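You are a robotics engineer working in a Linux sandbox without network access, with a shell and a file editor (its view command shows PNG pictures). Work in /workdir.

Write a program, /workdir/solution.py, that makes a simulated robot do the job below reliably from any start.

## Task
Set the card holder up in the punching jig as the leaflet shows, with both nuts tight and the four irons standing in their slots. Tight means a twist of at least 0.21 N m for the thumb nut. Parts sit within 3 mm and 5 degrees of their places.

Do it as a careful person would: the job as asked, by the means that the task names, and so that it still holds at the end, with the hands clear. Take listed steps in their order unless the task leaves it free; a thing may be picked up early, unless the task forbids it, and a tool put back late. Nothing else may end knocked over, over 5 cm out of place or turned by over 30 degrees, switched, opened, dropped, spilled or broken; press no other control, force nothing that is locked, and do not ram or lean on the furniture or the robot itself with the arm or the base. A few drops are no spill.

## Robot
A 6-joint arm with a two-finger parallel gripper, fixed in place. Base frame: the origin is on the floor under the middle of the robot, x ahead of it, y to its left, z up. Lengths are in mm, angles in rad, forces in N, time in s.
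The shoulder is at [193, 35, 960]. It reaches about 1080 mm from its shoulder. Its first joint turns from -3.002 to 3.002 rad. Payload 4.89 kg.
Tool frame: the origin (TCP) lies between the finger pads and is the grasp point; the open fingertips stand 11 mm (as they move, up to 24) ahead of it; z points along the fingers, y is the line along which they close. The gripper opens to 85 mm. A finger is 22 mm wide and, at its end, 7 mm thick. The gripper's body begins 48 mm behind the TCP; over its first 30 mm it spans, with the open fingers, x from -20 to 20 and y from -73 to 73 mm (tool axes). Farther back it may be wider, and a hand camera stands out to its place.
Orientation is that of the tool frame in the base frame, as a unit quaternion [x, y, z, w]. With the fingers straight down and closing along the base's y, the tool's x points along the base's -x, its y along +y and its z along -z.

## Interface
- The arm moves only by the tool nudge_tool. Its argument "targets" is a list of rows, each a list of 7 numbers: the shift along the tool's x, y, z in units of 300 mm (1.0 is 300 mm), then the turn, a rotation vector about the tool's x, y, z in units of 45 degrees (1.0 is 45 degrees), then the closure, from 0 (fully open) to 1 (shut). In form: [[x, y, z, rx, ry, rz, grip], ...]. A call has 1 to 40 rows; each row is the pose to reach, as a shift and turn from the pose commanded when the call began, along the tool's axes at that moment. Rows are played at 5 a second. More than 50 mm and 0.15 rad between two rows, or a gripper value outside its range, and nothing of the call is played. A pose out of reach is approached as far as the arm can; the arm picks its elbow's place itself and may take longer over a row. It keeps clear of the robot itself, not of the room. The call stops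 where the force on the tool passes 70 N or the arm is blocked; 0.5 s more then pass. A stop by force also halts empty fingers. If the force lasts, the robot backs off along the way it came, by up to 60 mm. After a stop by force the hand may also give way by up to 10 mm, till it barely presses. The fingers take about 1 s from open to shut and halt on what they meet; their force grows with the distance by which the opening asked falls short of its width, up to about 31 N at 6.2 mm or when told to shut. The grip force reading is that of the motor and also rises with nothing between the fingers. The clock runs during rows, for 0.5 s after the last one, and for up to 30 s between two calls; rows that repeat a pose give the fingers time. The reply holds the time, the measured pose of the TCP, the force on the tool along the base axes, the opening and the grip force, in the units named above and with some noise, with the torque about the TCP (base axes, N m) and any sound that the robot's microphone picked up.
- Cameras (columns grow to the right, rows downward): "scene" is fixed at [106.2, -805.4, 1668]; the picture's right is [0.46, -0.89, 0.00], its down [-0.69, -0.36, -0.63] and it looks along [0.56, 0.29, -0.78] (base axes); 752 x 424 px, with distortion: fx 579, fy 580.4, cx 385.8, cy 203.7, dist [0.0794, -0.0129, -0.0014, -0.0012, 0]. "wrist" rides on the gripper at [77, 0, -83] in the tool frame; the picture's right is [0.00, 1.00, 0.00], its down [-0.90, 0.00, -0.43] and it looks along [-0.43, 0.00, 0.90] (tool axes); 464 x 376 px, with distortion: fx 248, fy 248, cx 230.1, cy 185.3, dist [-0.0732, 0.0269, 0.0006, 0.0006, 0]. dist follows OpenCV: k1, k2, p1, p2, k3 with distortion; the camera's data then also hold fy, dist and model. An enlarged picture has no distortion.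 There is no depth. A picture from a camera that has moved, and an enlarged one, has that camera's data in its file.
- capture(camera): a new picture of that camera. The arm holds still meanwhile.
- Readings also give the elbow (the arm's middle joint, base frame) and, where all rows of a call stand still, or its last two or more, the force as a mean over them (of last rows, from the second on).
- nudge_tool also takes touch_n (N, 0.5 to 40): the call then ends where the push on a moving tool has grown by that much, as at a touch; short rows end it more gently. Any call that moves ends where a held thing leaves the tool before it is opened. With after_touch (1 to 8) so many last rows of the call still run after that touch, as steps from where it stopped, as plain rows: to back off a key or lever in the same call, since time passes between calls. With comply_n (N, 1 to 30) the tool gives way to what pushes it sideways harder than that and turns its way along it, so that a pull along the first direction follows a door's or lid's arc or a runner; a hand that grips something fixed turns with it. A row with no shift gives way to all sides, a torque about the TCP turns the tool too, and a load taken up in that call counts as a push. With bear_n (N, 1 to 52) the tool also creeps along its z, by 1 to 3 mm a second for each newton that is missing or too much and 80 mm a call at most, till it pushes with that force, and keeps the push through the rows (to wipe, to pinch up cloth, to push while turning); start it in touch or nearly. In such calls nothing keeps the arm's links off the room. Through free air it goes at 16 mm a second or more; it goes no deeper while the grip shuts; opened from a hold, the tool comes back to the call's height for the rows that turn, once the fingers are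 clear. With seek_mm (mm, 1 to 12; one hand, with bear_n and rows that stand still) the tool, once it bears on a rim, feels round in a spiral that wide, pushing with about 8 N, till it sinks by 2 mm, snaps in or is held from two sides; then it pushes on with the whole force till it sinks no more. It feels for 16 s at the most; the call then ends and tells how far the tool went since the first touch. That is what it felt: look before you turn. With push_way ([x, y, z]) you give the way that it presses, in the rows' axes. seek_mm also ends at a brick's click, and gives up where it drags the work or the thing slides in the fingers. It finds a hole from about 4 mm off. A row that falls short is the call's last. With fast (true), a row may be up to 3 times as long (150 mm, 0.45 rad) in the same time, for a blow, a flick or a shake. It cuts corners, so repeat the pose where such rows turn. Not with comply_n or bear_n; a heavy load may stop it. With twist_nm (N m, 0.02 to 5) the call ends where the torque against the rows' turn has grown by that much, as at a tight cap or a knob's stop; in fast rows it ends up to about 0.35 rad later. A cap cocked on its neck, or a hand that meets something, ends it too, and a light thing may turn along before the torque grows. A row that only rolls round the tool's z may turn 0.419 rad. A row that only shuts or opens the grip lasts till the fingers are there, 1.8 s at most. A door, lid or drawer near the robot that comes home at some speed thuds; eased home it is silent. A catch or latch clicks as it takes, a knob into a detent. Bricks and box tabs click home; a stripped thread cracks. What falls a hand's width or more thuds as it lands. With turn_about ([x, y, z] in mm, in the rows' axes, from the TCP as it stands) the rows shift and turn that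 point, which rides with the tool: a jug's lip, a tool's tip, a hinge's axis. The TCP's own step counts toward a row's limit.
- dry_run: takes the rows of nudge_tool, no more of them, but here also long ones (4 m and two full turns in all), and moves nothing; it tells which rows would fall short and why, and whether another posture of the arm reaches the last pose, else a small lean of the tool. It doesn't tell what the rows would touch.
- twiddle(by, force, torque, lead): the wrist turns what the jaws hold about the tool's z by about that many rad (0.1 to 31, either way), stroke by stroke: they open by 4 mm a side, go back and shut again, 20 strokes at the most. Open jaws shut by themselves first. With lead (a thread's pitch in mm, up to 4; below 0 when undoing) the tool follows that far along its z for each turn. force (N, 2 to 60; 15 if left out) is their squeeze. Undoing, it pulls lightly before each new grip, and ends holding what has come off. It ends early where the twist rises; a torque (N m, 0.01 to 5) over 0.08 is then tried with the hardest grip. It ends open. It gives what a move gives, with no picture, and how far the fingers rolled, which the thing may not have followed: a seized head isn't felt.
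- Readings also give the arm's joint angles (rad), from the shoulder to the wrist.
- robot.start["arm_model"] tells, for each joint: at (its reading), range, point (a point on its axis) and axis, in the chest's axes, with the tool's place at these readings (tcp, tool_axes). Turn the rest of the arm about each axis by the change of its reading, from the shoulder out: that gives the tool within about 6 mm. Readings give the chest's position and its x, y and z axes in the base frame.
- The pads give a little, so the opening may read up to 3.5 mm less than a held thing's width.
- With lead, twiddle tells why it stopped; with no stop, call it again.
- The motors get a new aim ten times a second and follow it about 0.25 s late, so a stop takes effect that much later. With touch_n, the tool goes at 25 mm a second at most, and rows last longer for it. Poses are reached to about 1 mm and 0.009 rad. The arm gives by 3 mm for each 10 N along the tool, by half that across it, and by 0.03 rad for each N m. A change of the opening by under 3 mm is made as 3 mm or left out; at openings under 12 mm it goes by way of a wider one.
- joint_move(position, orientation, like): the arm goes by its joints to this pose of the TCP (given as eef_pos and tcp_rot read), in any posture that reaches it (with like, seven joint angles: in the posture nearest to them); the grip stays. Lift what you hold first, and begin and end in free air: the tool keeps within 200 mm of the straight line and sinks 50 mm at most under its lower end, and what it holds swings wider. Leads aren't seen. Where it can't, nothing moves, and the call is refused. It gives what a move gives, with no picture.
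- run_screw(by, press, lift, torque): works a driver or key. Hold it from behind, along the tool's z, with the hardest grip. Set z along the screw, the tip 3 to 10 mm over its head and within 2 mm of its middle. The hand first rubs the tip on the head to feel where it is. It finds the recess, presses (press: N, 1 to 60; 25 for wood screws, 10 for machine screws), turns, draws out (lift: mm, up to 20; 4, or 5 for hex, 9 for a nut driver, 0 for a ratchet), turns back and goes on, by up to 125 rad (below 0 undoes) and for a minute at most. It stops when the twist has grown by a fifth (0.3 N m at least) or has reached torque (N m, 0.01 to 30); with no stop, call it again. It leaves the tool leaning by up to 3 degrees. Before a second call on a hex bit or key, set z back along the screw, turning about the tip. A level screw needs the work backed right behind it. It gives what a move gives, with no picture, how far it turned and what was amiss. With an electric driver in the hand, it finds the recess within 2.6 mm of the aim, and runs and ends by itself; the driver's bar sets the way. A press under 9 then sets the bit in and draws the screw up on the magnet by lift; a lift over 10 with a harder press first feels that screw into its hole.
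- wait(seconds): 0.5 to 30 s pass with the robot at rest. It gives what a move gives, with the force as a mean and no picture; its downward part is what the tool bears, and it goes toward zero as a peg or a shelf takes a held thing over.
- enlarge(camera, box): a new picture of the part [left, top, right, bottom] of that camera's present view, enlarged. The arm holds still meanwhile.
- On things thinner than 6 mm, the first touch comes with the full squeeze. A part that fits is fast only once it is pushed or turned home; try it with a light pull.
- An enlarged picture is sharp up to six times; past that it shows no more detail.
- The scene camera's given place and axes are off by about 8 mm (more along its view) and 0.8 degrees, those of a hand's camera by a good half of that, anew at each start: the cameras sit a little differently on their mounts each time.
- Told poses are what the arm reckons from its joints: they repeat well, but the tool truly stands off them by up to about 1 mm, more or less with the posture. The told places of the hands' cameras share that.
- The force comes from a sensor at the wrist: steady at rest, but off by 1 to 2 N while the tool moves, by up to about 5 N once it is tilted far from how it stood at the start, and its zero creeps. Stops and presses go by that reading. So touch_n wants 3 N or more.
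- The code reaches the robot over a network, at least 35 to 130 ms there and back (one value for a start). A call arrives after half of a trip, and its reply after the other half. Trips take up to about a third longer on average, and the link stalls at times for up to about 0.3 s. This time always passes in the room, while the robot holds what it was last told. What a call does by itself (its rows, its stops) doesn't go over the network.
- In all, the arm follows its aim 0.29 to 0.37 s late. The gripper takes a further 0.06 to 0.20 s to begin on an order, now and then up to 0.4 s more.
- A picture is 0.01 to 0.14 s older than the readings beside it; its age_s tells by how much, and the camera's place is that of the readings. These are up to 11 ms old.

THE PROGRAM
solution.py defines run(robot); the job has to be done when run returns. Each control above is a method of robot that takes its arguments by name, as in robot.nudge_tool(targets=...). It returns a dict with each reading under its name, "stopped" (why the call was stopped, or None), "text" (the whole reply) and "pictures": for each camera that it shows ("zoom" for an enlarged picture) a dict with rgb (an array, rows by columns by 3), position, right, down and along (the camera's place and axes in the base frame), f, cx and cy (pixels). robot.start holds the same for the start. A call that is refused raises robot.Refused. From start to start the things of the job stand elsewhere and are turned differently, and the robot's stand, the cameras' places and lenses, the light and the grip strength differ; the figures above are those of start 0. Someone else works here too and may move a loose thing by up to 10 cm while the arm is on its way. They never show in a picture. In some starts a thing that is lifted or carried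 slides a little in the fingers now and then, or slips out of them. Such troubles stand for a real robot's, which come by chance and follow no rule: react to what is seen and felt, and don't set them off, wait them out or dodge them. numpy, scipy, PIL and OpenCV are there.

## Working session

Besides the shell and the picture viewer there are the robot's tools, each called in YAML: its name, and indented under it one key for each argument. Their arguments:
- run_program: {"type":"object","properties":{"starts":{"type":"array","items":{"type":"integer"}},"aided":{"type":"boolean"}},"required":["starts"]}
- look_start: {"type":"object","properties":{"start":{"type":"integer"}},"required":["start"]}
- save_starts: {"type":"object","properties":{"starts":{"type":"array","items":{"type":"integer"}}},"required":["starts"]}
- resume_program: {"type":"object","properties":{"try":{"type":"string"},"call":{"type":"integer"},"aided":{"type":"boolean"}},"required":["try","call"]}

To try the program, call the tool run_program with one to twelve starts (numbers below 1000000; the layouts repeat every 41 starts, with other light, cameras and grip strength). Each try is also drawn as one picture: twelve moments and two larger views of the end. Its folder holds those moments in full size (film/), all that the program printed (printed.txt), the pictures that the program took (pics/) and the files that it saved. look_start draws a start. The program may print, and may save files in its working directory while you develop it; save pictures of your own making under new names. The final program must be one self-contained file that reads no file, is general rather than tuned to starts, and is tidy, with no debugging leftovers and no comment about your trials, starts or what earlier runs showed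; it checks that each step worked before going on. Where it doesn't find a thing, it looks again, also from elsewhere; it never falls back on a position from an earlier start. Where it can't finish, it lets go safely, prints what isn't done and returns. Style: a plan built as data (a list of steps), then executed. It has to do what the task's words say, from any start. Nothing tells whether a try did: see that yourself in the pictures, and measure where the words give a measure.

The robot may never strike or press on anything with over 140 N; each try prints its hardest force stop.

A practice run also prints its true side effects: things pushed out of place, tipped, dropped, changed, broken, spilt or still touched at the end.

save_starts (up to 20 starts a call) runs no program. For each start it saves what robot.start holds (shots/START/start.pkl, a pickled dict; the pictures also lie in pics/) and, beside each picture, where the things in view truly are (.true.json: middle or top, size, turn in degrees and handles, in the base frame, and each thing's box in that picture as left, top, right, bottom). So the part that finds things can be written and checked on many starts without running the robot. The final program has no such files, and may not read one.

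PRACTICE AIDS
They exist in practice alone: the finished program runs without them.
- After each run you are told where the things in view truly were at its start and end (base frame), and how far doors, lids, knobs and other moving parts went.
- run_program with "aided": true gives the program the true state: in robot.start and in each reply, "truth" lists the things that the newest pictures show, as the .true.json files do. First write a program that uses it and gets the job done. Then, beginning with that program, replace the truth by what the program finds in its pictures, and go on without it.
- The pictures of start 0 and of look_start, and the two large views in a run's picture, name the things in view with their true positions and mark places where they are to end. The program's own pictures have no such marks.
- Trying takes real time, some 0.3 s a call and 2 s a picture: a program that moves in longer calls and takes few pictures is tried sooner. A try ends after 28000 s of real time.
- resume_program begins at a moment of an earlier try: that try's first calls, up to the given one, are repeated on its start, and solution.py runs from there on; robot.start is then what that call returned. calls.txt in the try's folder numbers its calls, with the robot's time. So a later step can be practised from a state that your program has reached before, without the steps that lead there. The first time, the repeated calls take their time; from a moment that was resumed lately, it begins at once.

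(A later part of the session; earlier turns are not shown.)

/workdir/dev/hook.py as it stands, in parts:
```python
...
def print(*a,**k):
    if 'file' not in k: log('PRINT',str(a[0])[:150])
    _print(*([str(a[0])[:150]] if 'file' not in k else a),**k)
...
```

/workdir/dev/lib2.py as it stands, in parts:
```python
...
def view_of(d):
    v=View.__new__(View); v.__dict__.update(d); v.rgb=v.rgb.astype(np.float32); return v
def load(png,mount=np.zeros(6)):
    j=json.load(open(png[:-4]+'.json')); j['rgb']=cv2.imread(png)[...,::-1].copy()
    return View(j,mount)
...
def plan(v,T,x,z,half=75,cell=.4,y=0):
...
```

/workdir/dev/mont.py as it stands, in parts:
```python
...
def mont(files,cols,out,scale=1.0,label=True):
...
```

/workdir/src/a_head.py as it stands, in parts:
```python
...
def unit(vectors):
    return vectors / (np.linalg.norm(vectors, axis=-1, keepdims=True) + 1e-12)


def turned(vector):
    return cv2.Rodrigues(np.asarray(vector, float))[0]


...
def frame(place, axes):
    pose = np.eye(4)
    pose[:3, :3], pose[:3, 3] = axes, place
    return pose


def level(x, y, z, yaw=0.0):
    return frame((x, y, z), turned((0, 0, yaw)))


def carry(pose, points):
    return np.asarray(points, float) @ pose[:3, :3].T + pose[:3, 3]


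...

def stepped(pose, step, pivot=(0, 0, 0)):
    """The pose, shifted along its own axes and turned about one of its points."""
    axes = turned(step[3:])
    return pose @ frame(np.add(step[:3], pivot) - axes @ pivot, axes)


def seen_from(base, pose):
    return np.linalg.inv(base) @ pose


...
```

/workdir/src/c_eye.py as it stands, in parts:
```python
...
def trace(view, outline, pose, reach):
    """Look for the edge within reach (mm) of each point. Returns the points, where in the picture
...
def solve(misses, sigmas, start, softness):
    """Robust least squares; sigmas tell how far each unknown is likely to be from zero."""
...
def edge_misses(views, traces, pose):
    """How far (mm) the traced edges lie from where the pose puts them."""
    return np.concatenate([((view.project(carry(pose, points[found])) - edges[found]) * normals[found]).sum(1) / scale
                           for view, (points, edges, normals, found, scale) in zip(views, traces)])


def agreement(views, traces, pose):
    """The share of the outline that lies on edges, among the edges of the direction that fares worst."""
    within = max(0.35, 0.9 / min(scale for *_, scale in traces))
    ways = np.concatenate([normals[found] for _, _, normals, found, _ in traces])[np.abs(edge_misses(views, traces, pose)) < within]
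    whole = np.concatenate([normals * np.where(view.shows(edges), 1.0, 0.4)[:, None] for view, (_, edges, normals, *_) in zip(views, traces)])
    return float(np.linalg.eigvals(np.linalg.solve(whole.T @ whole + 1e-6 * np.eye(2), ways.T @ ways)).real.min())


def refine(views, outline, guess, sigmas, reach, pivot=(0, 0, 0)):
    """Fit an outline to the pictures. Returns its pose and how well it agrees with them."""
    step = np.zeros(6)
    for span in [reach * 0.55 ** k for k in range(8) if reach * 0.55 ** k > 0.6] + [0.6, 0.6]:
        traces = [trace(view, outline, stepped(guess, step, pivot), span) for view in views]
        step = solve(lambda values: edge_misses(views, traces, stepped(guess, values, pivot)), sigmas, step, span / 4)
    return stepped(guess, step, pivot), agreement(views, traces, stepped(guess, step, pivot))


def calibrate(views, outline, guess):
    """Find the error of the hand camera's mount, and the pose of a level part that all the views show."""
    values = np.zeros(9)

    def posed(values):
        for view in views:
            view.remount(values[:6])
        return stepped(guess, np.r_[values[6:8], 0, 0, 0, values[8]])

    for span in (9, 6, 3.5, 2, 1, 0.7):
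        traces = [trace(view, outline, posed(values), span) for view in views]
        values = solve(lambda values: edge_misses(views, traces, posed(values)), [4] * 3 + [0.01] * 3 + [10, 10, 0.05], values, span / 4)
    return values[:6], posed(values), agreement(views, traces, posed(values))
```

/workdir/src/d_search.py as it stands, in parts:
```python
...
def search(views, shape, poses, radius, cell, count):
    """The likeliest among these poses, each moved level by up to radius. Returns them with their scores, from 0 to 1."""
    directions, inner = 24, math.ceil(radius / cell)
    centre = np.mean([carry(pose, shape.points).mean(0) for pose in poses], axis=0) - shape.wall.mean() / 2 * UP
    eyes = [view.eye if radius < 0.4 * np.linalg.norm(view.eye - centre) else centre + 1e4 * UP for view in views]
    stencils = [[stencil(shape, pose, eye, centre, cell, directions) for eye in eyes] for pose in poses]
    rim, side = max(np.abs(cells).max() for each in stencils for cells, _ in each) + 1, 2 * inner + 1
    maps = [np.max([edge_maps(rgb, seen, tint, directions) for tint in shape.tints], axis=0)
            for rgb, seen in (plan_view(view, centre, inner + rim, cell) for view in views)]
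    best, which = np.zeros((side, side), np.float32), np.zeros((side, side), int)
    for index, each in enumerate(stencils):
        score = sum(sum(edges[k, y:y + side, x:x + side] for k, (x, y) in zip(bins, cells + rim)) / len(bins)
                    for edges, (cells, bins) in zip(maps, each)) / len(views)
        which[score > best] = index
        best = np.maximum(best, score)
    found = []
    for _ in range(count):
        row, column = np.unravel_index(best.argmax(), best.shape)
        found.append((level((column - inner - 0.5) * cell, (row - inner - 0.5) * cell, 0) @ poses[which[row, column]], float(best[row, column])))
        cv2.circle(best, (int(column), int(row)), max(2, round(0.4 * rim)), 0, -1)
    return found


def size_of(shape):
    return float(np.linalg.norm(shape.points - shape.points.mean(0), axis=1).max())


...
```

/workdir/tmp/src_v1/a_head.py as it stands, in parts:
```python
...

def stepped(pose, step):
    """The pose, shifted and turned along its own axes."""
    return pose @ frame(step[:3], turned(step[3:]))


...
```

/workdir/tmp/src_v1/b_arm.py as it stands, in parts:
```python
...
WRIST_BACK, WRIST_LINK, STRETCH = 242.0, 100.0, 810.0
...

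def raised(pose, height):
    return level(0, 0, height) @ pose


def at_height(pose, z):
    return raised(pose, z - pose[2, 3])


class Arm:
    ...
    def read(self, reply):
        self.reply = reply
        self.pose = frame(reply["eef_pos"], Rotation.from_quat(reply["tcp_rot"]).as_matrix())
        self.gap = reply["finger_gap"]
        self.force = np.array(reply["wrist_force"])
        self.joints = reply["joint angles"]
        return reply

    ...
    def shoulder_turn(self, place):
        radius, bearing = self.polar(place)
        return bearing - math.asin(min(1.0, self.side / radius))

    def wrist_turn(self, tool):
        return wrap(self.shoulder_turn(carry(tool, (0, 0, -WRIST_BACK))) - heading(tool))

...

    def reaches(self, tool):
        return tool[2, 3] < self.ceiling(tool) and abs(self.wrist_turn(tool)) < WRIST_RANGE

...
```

```bash
cd /workdir; grep -h MOMENT runs/*/log.txt | head; cat > /tmp/a.py <<'E'
exec(open('/workdir/dev/lib2.py').read())
for s in (7,9,10,6):
    for d in pickle.load(open(f'runs/026_start{s}/drops.pkl','rb')):
        t=d['truth']; print(s,d['kind'][:6],np.round(d['spot']),t and (t['centre'],t['yaw'],t.get('tilt')),d['tiles'][0]['rgb'].shape,np.round(d['tiles'][0]['focal'][0]))
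E
python3 /tmp/a.py; grep -h -B3 -A3 "left the tool" runs/02[45]_start*/log.txt | cut -c1-150 | head -70
```

```text
7 thumb  [ 644. -552.  765.] ([616.0, -637.0, 770.0], -89.0, 0) (380, 464, 3) 527.0
7 narrow [ 611. -469.  765.] ([605.0, -604.0, 769.0], 105.0, 90) (380, 464, 3) 519.0
7 wide s [ 643. -293.  765.] ([586.0, -313.0, 761.0], -88.0, 98) (380, 464, 3) 490.0
7 thumb  [ 644. -587.  765.] ([615.0, -686.0, 770.0], -87.0, 0) (380, 464, 3) 533.0
7 narrow [ 688. -354.  765.] ([685.0, -383.0, 768.0], -2.0, 90) (380, 464, 3) 496.0
7 wide s [ 635. -423.  765.] ([628.0, -459.0, 764.0], -56.0, 97) (380, 464, 3) 506.0
9 thumb  [ 756. -255.  765.] ([759.0, -275.0, 779.0], -21.0, 0) (380, 464, 3) 498.0
9 narrow [ 780. -289.  765.] ([743.0, -364.0, 768.0], 153.0, 90) (380, 464, 3) 498.0
9 wide s [ 727. -370.  765.] ([754.0, -461.0, 764.0], -74.0, 100) (380, 464, 3) 503.0
9 thumb  [ 748. -513.  765.] ([735.0, -600.0, 770.0], -66.0, 0) (380, 464, 3) 516.0
9 narrow [ 748. -453.  765.] ([693.0, -525.0, 769.0], -175.0, 90) (380, 464, 3) 508.0
9 wide s [ 722. -454.  765.] ([728.0, -646.0, 765.0], 170.0, 92) (380, 464, 3) 511.0
10 thumb  [673. -86. 765.] ([703.0, -175.0, 765.0], -84.0, 180) (380, 464, 3) 490.0
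10 narrow [684.   7. 765.] ([745.0, -6.0, 762.0], -115.0, 99) (380, 464, 3) 513.0
10 wide s [642.   6. 765.] ([694.0, -113.0, 754.0], 89.0, 90) (380, 464, 3) 511.0
10 thumb  [ 651. -308.  765.] ([624.0, -399.0, 770.0], -90.0, 0) (380, 464, 3) 489.0
10 narrow [688. -55. 765.] ([668.0, -62.0, 768.0], 145.0, 90) (380, 464, 3) 499.0
10 wide s [ 639. -135.  765.] ([628.0, -136.0, 762.0], -41.0, 95) (380, 464, 3) 484.0
6 thumb  [ 644. -350.  765.] ([666.0, -371.0, 765.0], -68.0, 180) (380, 464, 3) 494.0
6 narrow [ 664. -259.  765.] ([475.0, -468.0, 863.0], -89.0, 0) (380, 464, 3) 484.0
6 wide s [ 549. -426.  765.] ([475.0, -513.0, 807.0], -89.0, 1) (380, 464, 3) 522.0
6 thumb  [ 652. -301.  765.] ([561.0, -591.0, 770.0], -89.0, 0) (380, 464, 3) 489.0
6 narrow [ 689. -270.  765.] ([477.0, -558.0, 807.0], -89.0, 1) (380, 464, 3) 482.0
6 wide s [ 645. -242.  765.] ([478.0, -603.0, 807.0], -89.0, 1) (380, 464, 3) 484.0
 36   58s survey [-3.5 -6.7 -4.7  6.6  5.1  3.1] punc[640.0 -358.9 764.1 y-8.5 t0.0] iron[580.4 -661.2 762.1 y-91.5 t0.0] leat[637.6 -75.0 762.1 y-88.
 36   58s STEP 0 lay the punching pad (real 49s)
 39   64s  found [628.5 49.7 765.3 y-85.1 t0.0] 0.87 T[ 0.5  0.3 -0.3] y0 t0 wrist 1.3 lean 0.00
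 44   73s    STOP nudge_tool stopped in row 5: the held thing left the tool; the commanded pose is  [628.3, 49.5, 830.1]
 44   73s PRINT lay the punching pad: the arm stopped: stopped in row 5: the held thing left the tool; the commanded pose is now the measured one
 52   81s  leads 627,51:1.01 625,69:0.72 632,32:0.69 611,83:0.67 639,85:0.67 613,30:0.64
 58   88s  study [627.1 50.7 768.1 y99.7 t0.0] -> [628.1 50.1 765.5 y96.1 t0.7] 1.00 T[-0.  -0.1 -0.5] y-0 t0
 61   93s  found [627.8 49.8 765.6 y96.0 t0.7] 0.84 T[ 0.2  0.2 -0.6] y-0 t0 wrist 1.3 lean 0.01
--
 12   18s fixtures [647.7 -364.6 764.6 y171.5 t0.0] [587.4 -670.2 765.8 y88.6 t0.0] [643.2 -79.0 766.1 y92.9 t0.0]
 36   57s survey [-3.8 -6.6 -4.4  6.9  6.9  0.5] punc[640.1 -358.9 764.1 y-8.4 t0.0] iron[580.6 -661.2 762.1 y-91.3 t0.0] leat[633.6 -75.2 762.1 y-87.
 40   64s  found [533.3 -645.9 860.2 y-91.1 t0.0] 1.00 T[ 0.7 -0.1 -0.2] y0 t1 wrist 0.5 lean 0.00
 44   72s    STOP nudge_tool stopped in row 5: the held thing left the tool; the commanded pose is  [533.3, -645.8, 891.1]
 44   72s TROUBLE 0 narrow stitching iron the arm stopped: stopped in row 5: the held thing left the tool; the commanded pose is now the measured one
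 49   79s [([532.0, -736.0, 807.0], -91.0, 1), ([536.0, -646.0, 807.0], -91.0, 1)]
 53   84s  found [616.9 -712.6 786.6 y-91.3 t0.0] 0.91 T[-0.9 -0.4 -0.6] y0 t0 wrist 0.0 lean 0.00
 66  107s  held [0.3 -0.1 -0.2 y0.0 t2.0] 0.65 wide[1.2 -0.1 -1.4 y0.0 t1.7]0.79 gap 28.1 T[-1.3  0.5 -0.3] y-30 t0
--
575  999s  found [548.6 -400.6 785.2 y-81.8 t0.0] 0.66 T[ 0.4 -0.4 -2.1] y-0 t0 wrist 2.1 lean 0.00
588 1020s  held [-0.2 0.1 0.3 y0.0 t0.2] 0.43 wide[-0.2 0.2 0.4 y-0.0 t0.1]0.41 gap 20.0 T[ 0.1 -0.4 -2.3] y-0 t0
597 1036s  found [477.4 -458.6 859.7 y-86.5 t0.0] 1.00 T[-1.4 -0.4  0.3] y-1 t2 wrist 0.5 lean 0.00
601 1045s    STOP nudge_tool stopped in row 5: the held thing left the tool; the commanded pose is  [477.5, -458.6, 890.2]
601 1045s TROUBLE 25 narrow stitching iron the arm stopped: stopped in row 5: the held thing left the tool; the commanded pose is now the measured one
606 1052s [([480.0, -550.0, 807.0], -87.0, 1), ([475.0, -459.0, 807.0], -86.0, 0)]
611 1059s  found [561.2 -517.3 786.7 y-71.9 t0.0] 0.90 T[-0.2 -0.7 -0.7] y-15 t0 wrist 0.8 lean 0.00
622 1079s  held [0.3 0.2 -0.2 y-0.0 t1.7] 0.54 wide[1.4 0.2 -1.7 y-0.0 t1.4]0.68 gap 26.8 T[ 0.2 -0.7 -0.5] y15 t1
--
 13   19s fixtures [-111.7 636.4 754.5 y169.1 t0.0] [221.6 700.3 751.9 y9.4 t0.0] [482.7 594.8 757.2 y-0.2 t0.0]
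 37   58s survey [-0.3 -4.3 -9.3 -3.7 -6.1 -2.4] leat[-108.2 630.1 761.8 y-10.9 t0.0] punc[220.5 692.5 763.8 y9.4 t0.0] iron[479.9 588.3 761.8 y-0.2 t
 41   64s  found [463.9 539.9 859.8 y-0.4 t0.0] 1.00 T[1.1 1.1 0.2] y0 t1 wrist 0.7 lean 0.00
 45   73s    STOP nudge_tool stopped in row 5: the held thing left the tool; the commanded pose is  [464.2, 539.7, 889.4]
 45   73s TROUBLE 0 narrow stitching iron the arm stopped: stopped in row 5: the held thing left the tool; the commanded pose is now the measured one
 50   80s [([555.0, 540.0, 807.0], 0.0, 1), ([465.0, 540.0, 807.0], 0.0, 2)]
 54   86s  found [529.0 624.2 786.2 y-0.2 t0.0] 0.85 T[ 1.  -0.2 -0.2] y0 t0 wrist 0.2 lean 0.00
 60   97s    STOP nudge_tool stopped in row 5: the held thing left the tool; the commanded pose is  [528.4, 624.0, 853.9]
 60   97s TROUBLE 1 thumb nut the arm stopped: stopped in row 5: the held thing left the tool; the commanded pose is now the measured one
 65  104s [([530.0, 625.0, 770.0], -1.0, 0), ([590.0, 625.0, 770.0], 0.0, 0)]
 69  110s  found [364.9 544.6 766.4 y-0.2 t0.0] 1.00 T[ 0.1 -0.6  0.6] y0 t0 wrist 0.3 lean 0.00
 82  131s  held [0.3 0.6 -0.1 y-0.0 t0.2] 0.72 wide[0.9 0.7 -0.8 y0.0 t1.2]0.79 gap 18.1 T[ 0.1 -0.3  0.9] y-30 t0
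--
129  215s  found [554.4 538.7 859.9 y-0.3 t0.0] 1.00 T[0.6 1.3 0.1] y0 t1 wrist 0.6 lean 0.00
142  243s  held [0.7 0.3 0.0 y0.0 t0.4] 0.86 wide[-3.4 -0.0 4.6 y-0.0 t1.6]0.95 gap 8.0 T[ 0.6 -0.6  0.1] y0 t0
150  256s  found [589.0 622.9 786.1 y-0.2 t0.0] 0.83 T[ 1.   0.1 -0.1] y0 t0 wrist 0.4 lean 0.00
156  268s    STOP nudge_tool stopped in row 6: the held thing left the tool; the commanded pose is  [464.2, 663.7, 853.4]
156  268s TROUBLE 6 thumb nut the arm stopped: stopped in row 6: the held thing left the tool; the commanded pose is now the measured one
162  276s [([530.0, 623.0, 770.0], -2.0, 0), ([568.0, 594.0, 767.0], 149.0, 73)]
165  280s  found [364.1 543.3 766.1 y29.5 t0.0] 1.00 T[ 0.9 -0.3  0.9] y-30 t0 wrist -0.7 lean 0.00
178  301s  held [0.6 1.3 -0.1 y0.0 t0.1] 0.73 wide[0.9 1.3 -0.4 y0.0 t1.1]0.87 gap 18.1 T[ 0.7 -0.9  0.9] y-90 t0
188  319s  found [509.0 544.5 860.0 y0.4 t0.0] 1.00 T[ 1.  -2.5 -0. ] y-0 t3 wrist 0.7 lean 0.00
194  334s    STOP nudge_tool stopped in row 15: the held thing left the tool; the commanded pose is [210.0, 660.8, 917.7]
194  334s TROUBLE 8 wide stitching iron the arm stopped: stopped in row 15: the held thing left the tool; the commanded pose is now the measured one
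199  342s [([600.0, 544.0, 807.0], 0.0, 2), ([197.0, 729.0, 768.0], 7.0, 90)]
202  346s  found [409.3 619.3 786.0 y0.2 t0.0] 0.67 T[ 0.7  0.7 -2.9] y-0 t0 wrist -0.7 lean 0.00
215  366s  held [-0.9 -0.0 0.0 y-0.0 t0.5] 0.55 wide[-0.9 -0.0 0.0 y-0.0 t0.5]0.55 gap 19.6 T[ 0.7  0.4 -3.1] y-0 t0
```

```bash
cd /workdir; cat > /tmp/a.py <<'E'
exec(open('/workdir/dev/lib2.py').read())
ims=[]
for s,k in ((7,1),(7,4),(9,2),(9,5),(10,1),(10,2)):
    d=pickle.load(open(f'runs/026_start{s}/drops.pkl','rb'))[k]; t=d['truth']; v=view_of(d['close'][0])
    T=level(*t['centre'],math.radians(t['yaw'])); print(t)
    ims.append(plan(v,level(*t['centre']),0,0,60,.25))
mont(ims,3,'tmp/m.png',1)
E
python3 /tmp/a.py | cut -c1-400
```

```text
{'name': 'narrow stitching iron', 'centre': [605.0, -604.0, 769.0], 'size': [14.0, 8.0, 105.0], 'yaw': 105.0, 'tilt': 90, 'foot_top_z': [762.0, 776.0]}
{'name': 'narrow stitching iron', 'centre': [685.0, -383.0, 768.0], 'size': [14.0, 8.0, 105.0], 'yaw': -2.0, 'tilt': 90, 'foot_top_z': [764.0, 772.0]}
{'name': 'wide stitching iron', 'centre': [754.0, -461.0, 764.0], 'size': [22.0, 8.0, 105.0], 'yaw': -74.0, 'tilt': 100, 'foot_top_z': [751.0, 777.0]}
{'name': 'wide stitching iron', 'centre': [728.0, -646.0, 765.0], 'size': [22.0, 8.0, 105.0], 'yaw': 170.0, 'tilt': 92, 'foot_top_z': [752.0, 778.0]}
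{'name': 'narrow stitching iron', 'centre': [745.0, -6.0, 762.0], 'size': [14.0, 8.0, 105.0], 'yaw': -115.0, 'tilt': 99, 'foot_top_z': [750.0, 775.0]}
{'name': 'wide stitching iron', 'centre': [694.0, -113.0, 754.0], 'size': [22.0, 8.0, 105.0], 'yaw': 89.0, 'tilt': 90, 'foot_top_z': [750.0, 758.0]}
```

View /workdir/tmp/m.png

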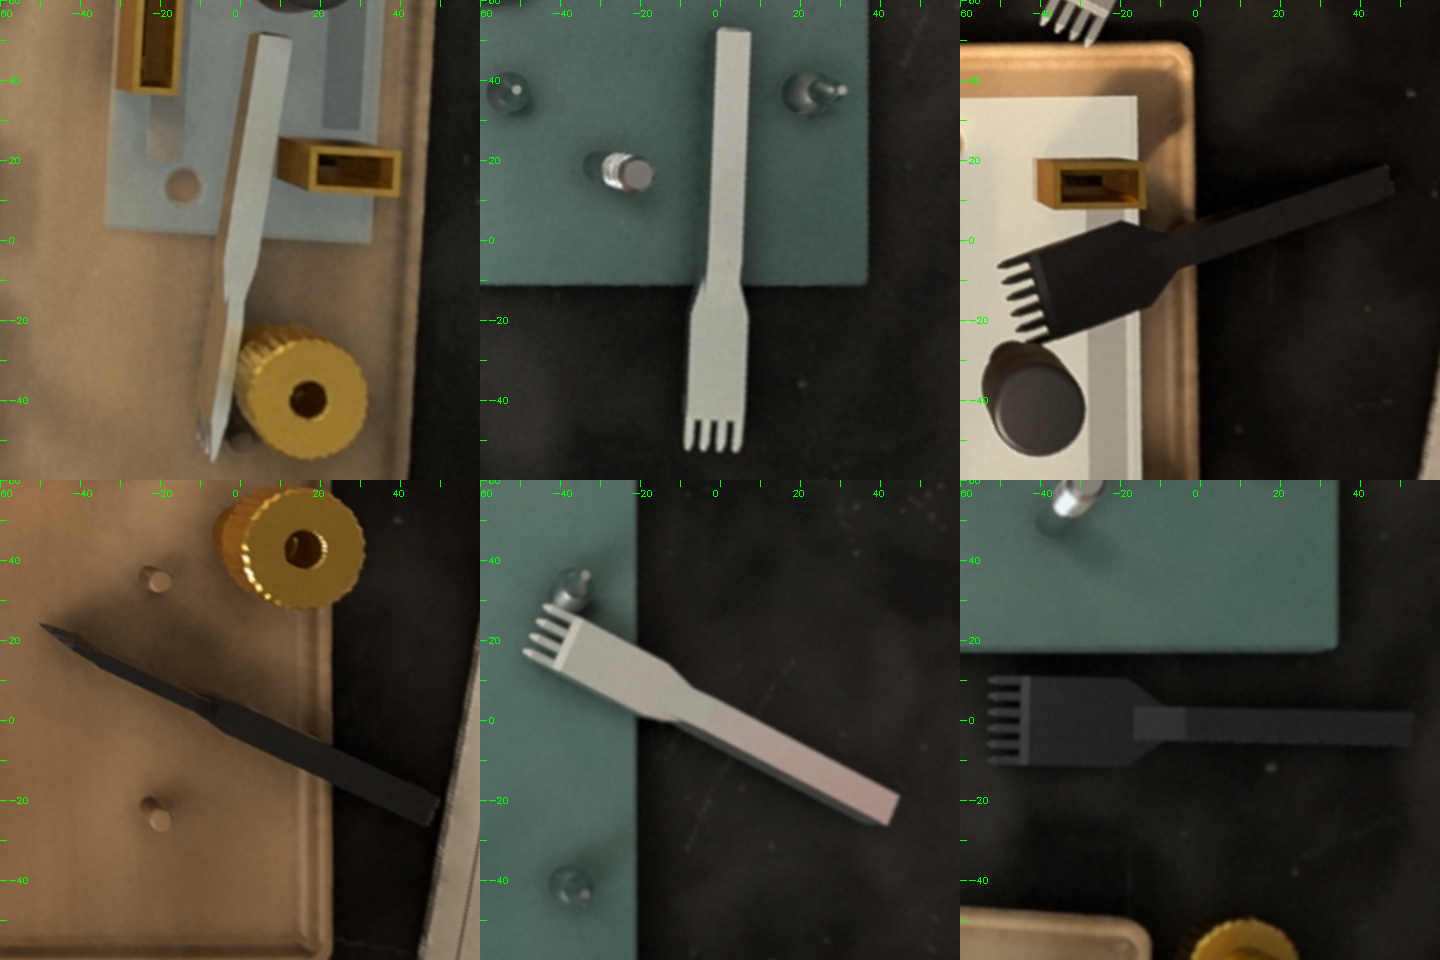

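```bash
cd /workdir; python3 - <<'E'
import re
def sub(f,a,b,n=1):
    s=open(f).read(); assert s.count(a)>=1,(f,a); open(f,'w').write(s.replace(a,b) if n==0 else s.replace(a,b,n))
f='src/a_head.py'
sub(f,'''def stepped(pose, step, pivot=(0, 0, 0)):
    """The pose, shifted along its own axes and turned about one of its points."""
    axes = turned(step[3:])
    return pose @ frame(np.add(step[:3], pivot) - axes @ pivot, axes)
''','''def stepped(pose, step):
    """The pose, shifted along and turned about its own axes."""
    return pose @ frame(step[:3], turned(step[3:]))
''')
f='src/b_arm.py'
s=open(f).read()
a=s.index('    def wrist_turn(self, tool):'); b=s.index('    def reaches(self, tool):')
s=s[:a]+'''    def wrist(self, tool):
        """The middles of the wrist's outer and inner joint, and the inner one's axis."""
        outer = carry(tool, (0, 0, -WRIST_BACK))
        turn = self.shoulder_turn(outer)
        across = np.array([-math.sin(turn), math.cos(turn), 0])
        return outer, outer - WRIST_LINK * unit(np.cross(tool[:3, 2], across)), across

    def wrist_turn(self, tool):
        return math.atan2(*self.wrist(tool)[2] @ tool[:3, :2])

    def ceiling(self, tool):
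        """The greatest height at which the arm reaches this place with the tool turned so."""
        _, inner, across = self.wrist(at_height(tool, 0))
        out = (inner[:2] - self.axis) @ (across[1], -across[0])
        return self.shoulder_z - inner[2] + math.sqrt(STRETCH ** 2 - out ** 2) if 150 < out < STRETCH else 0.0

'''+s[b:]
s=s.replace('''def raised(pose, height):''','''def lean_of(tool):
    return math.acos(min(1.0, -tool[2, 2]))


def raised(pose, height):''')
open(f,'w').write(s)
f='src/c_eye.py'
s=open(f).read()
a=s.index('def refine('); b=s.index('def calibrate(')
s=s[:a]+'''def refine(views, shape, guess, sigmas, reach, about=None):
    """Fit a shape to the pictures, by shifts and turns in its own frame or in another.
    Returns its pose and how well it agrees with them."""
    about, step = guess if about is None else about, np.zeros(6)

    def posed(step):
        return stepped(about, step) @ seen_from(about, guess)

    for span in [reach * 0.55 ** k for k in range(8) if reach * 0.55 ** k > 0.6] + [0.6, 0.6]:
        traces = [trace(view, shape, posed(step), span) for view in views]
        step = solve(lambda values: edge_misses(views, traces, posed(values)), sigmas, step, span / 4)
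    return posed(step), agreement(views, traces, posed(step))


'''+s[b:]
open(f,'w').write(s)
f='src/d_search.py'
s=open(f).read()
a=s.index('def size_of(')
s=s[:a]+'''def middle_of(shape, pose):
    return carry(pose, (shape.points.min(0) + shape.points.max(0)) / 2)


def size_of(shape):
    return float(np.linalg.norm(shape.points - middle_of(shape, np.eye(4)), axis=1).max())


def grain(shape):
    """The cell of a map and the step in yaw that suit a shape's size."""
    cell = float(np.clip(min(size_of(shape) / 25, np.ptp(shape.points[:, :2], axis=0).min() / 6), 0.7, 3.0))
    return cell, 1.5 * cell / size_of(shape)


def swung(shape, pose, swing):
    """The pose, turned by steps up to swing either way about the vertical through the shape's middle."""
    step, middle = grain(shape)[1], middle_of(shape, pose)
    count = round(swing / step)
    return [level(*middle, k * step) @ level(*-middle) @ pose for k in range(-count, count + 1)]


def locate(views, shape, guess, sigmas, radius, swing, about=None):
    """The best fit within radius and swing of the guess, and its agreement."""
    fits = [refine(views, shape, guess, sigmas, 3.0, about)]
    if fits[0][1] < 0.6:
        cell = grain(shape)[0]
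        fits += [refine(views, shape, pose, sigmas, 2.5 * cell, about)
                 for pose, _ in search(views, shape, swung(shape, guess, swing), radius, cell, 3)]
    return max(fits, key=lambda fit: fit[1])
'''
s=s.replace("np.mean([carry(pose, shape.points).mean(0) for pose in poses], axis=0)","np.mean([middle_of(shape, pose) for pose in poses], axis=0)")
open(f,'w').write(s)
E
grep -n "def search" -A28 tmp/src_v1/d_search.py; cat dev/s4.py | head -30
```

```text
26:def search(views, outline, centre, radius, yaws, cell, count):
27-    """The likeliest level poses of an outline near centre, each with its score from 0 to 1."""
28-    directions, sink = 24, float(outline.wall.mean()) / 2
29-    flat = np.flatnonzero(np.abs(outline.points[:, 2]) < 1)
30-    picks = flat[np.linspace(0, len(flat) - 1, min(len(flat), 56)).astype(int)]
31-    points, outward = outline.points[picks], outline.outward[picks]
32-    inner, rim = math.ceil(radius / cell), math.ceil(np.linalg.norm(points, axis=1).max() / cell) + 1
33-    plans = [plan_view(view, np.asarray(centre) - sink * UP, inner + rim, cell) for view in views]
34-    maps = sum(np.max([edge_maps(rgb, seen, tint, directions) for tint in outline.tints], axis=0) for rgb, seen in plans)
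35-    maps, side = maps / np.maximum(1, sum(seen for _, seen in plans)).astype(np.float32), 2 * inner + 1
36-    best, best_yaw = np.zeros((side, side), np.float32), np.zeros((side, side))
37-    for yaw in yaws:
38-        axes = turned((0, 0, yaw))
39-        cells, ways = np.rint(points @ axes.T / cell).astype(int) + rim, outward @ axes.T
40-        bins = np.rint(np.arctan2(ways[:, 1], ways[:, 0]) / (2 * math.pi) * directions).astype(int) % directions
41-        score = sum(maps[k, y:y + side, x:x + side] for k, (x, y, _) in zip(bins, cells)) / len(points)
42-        best_yaw[score > best] = yaw
43-        best = np.maximum(best, score)
44-    found, apart_cells = [], max(2, round(0.6 * np.linalg.norm(points, axis=1).min() / cell))
45-    for _ in range(count):
46-        row, column = np.unravel_index(best.argmax(), best.shape)
47-        found.append((level(centre[0] + (column - inner - 0.5) * cell, centre[1] + (row - inner - 0.5) * cell, centre[2], best_yaw[row, column]),
48-                      float(best[row, column])))
49-        cv2.circle(best, (int(column), int(row)), apart_cells, 0, -1)
50-    return found
51-
52-
53-def grain(outline):
54-    """The cell of a map and the step in yaw that suit an outline's size."""
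exec(open('/workdir/dev/lib2.py').read())
for s in (1,3,4,5,6,8,10,16):
    d=pickle.load(open(f'runs/014_start{s}/data.pkl','rb'))
    T={t['name']:t for t in d['truth'].values()}
    out=''
    for F,tag in ((IRON_TRAY,'iron'),(LEATHER_TRAY,'leather')):
        it=T[F.name]; P=level(*it['centre'][:2],762,math.radians(it['yaw']))
        vs=[View(p,d['mount']) for p in d[tag]]
        hx,hy=(150,80) if tag=='iron' else (195,65)
        best=max(((refine(vs[:1],box(hx-e,hy-e,8,12,wall=w).tinted((.5,0,0)),P,[5,5,0,0,0,.05],5)[1],e,w) for e in (0,.7,1.5) for w in (0,4,8,12)))
        out+=' %.2f %s %s |'%best
    J=d['J']; vs=[View(p,d['mount']) for p in d['cal']]
    print(s,out,[round(refine(vs,STUD_TOPS,J@level(0,0,0,k*math.pi),[1,1,1,0,0,.01],1.5)[1],2) for k in (0,1)], T['punching jig']['yaw'],round(math.degrees(yaw_of(J))))
```

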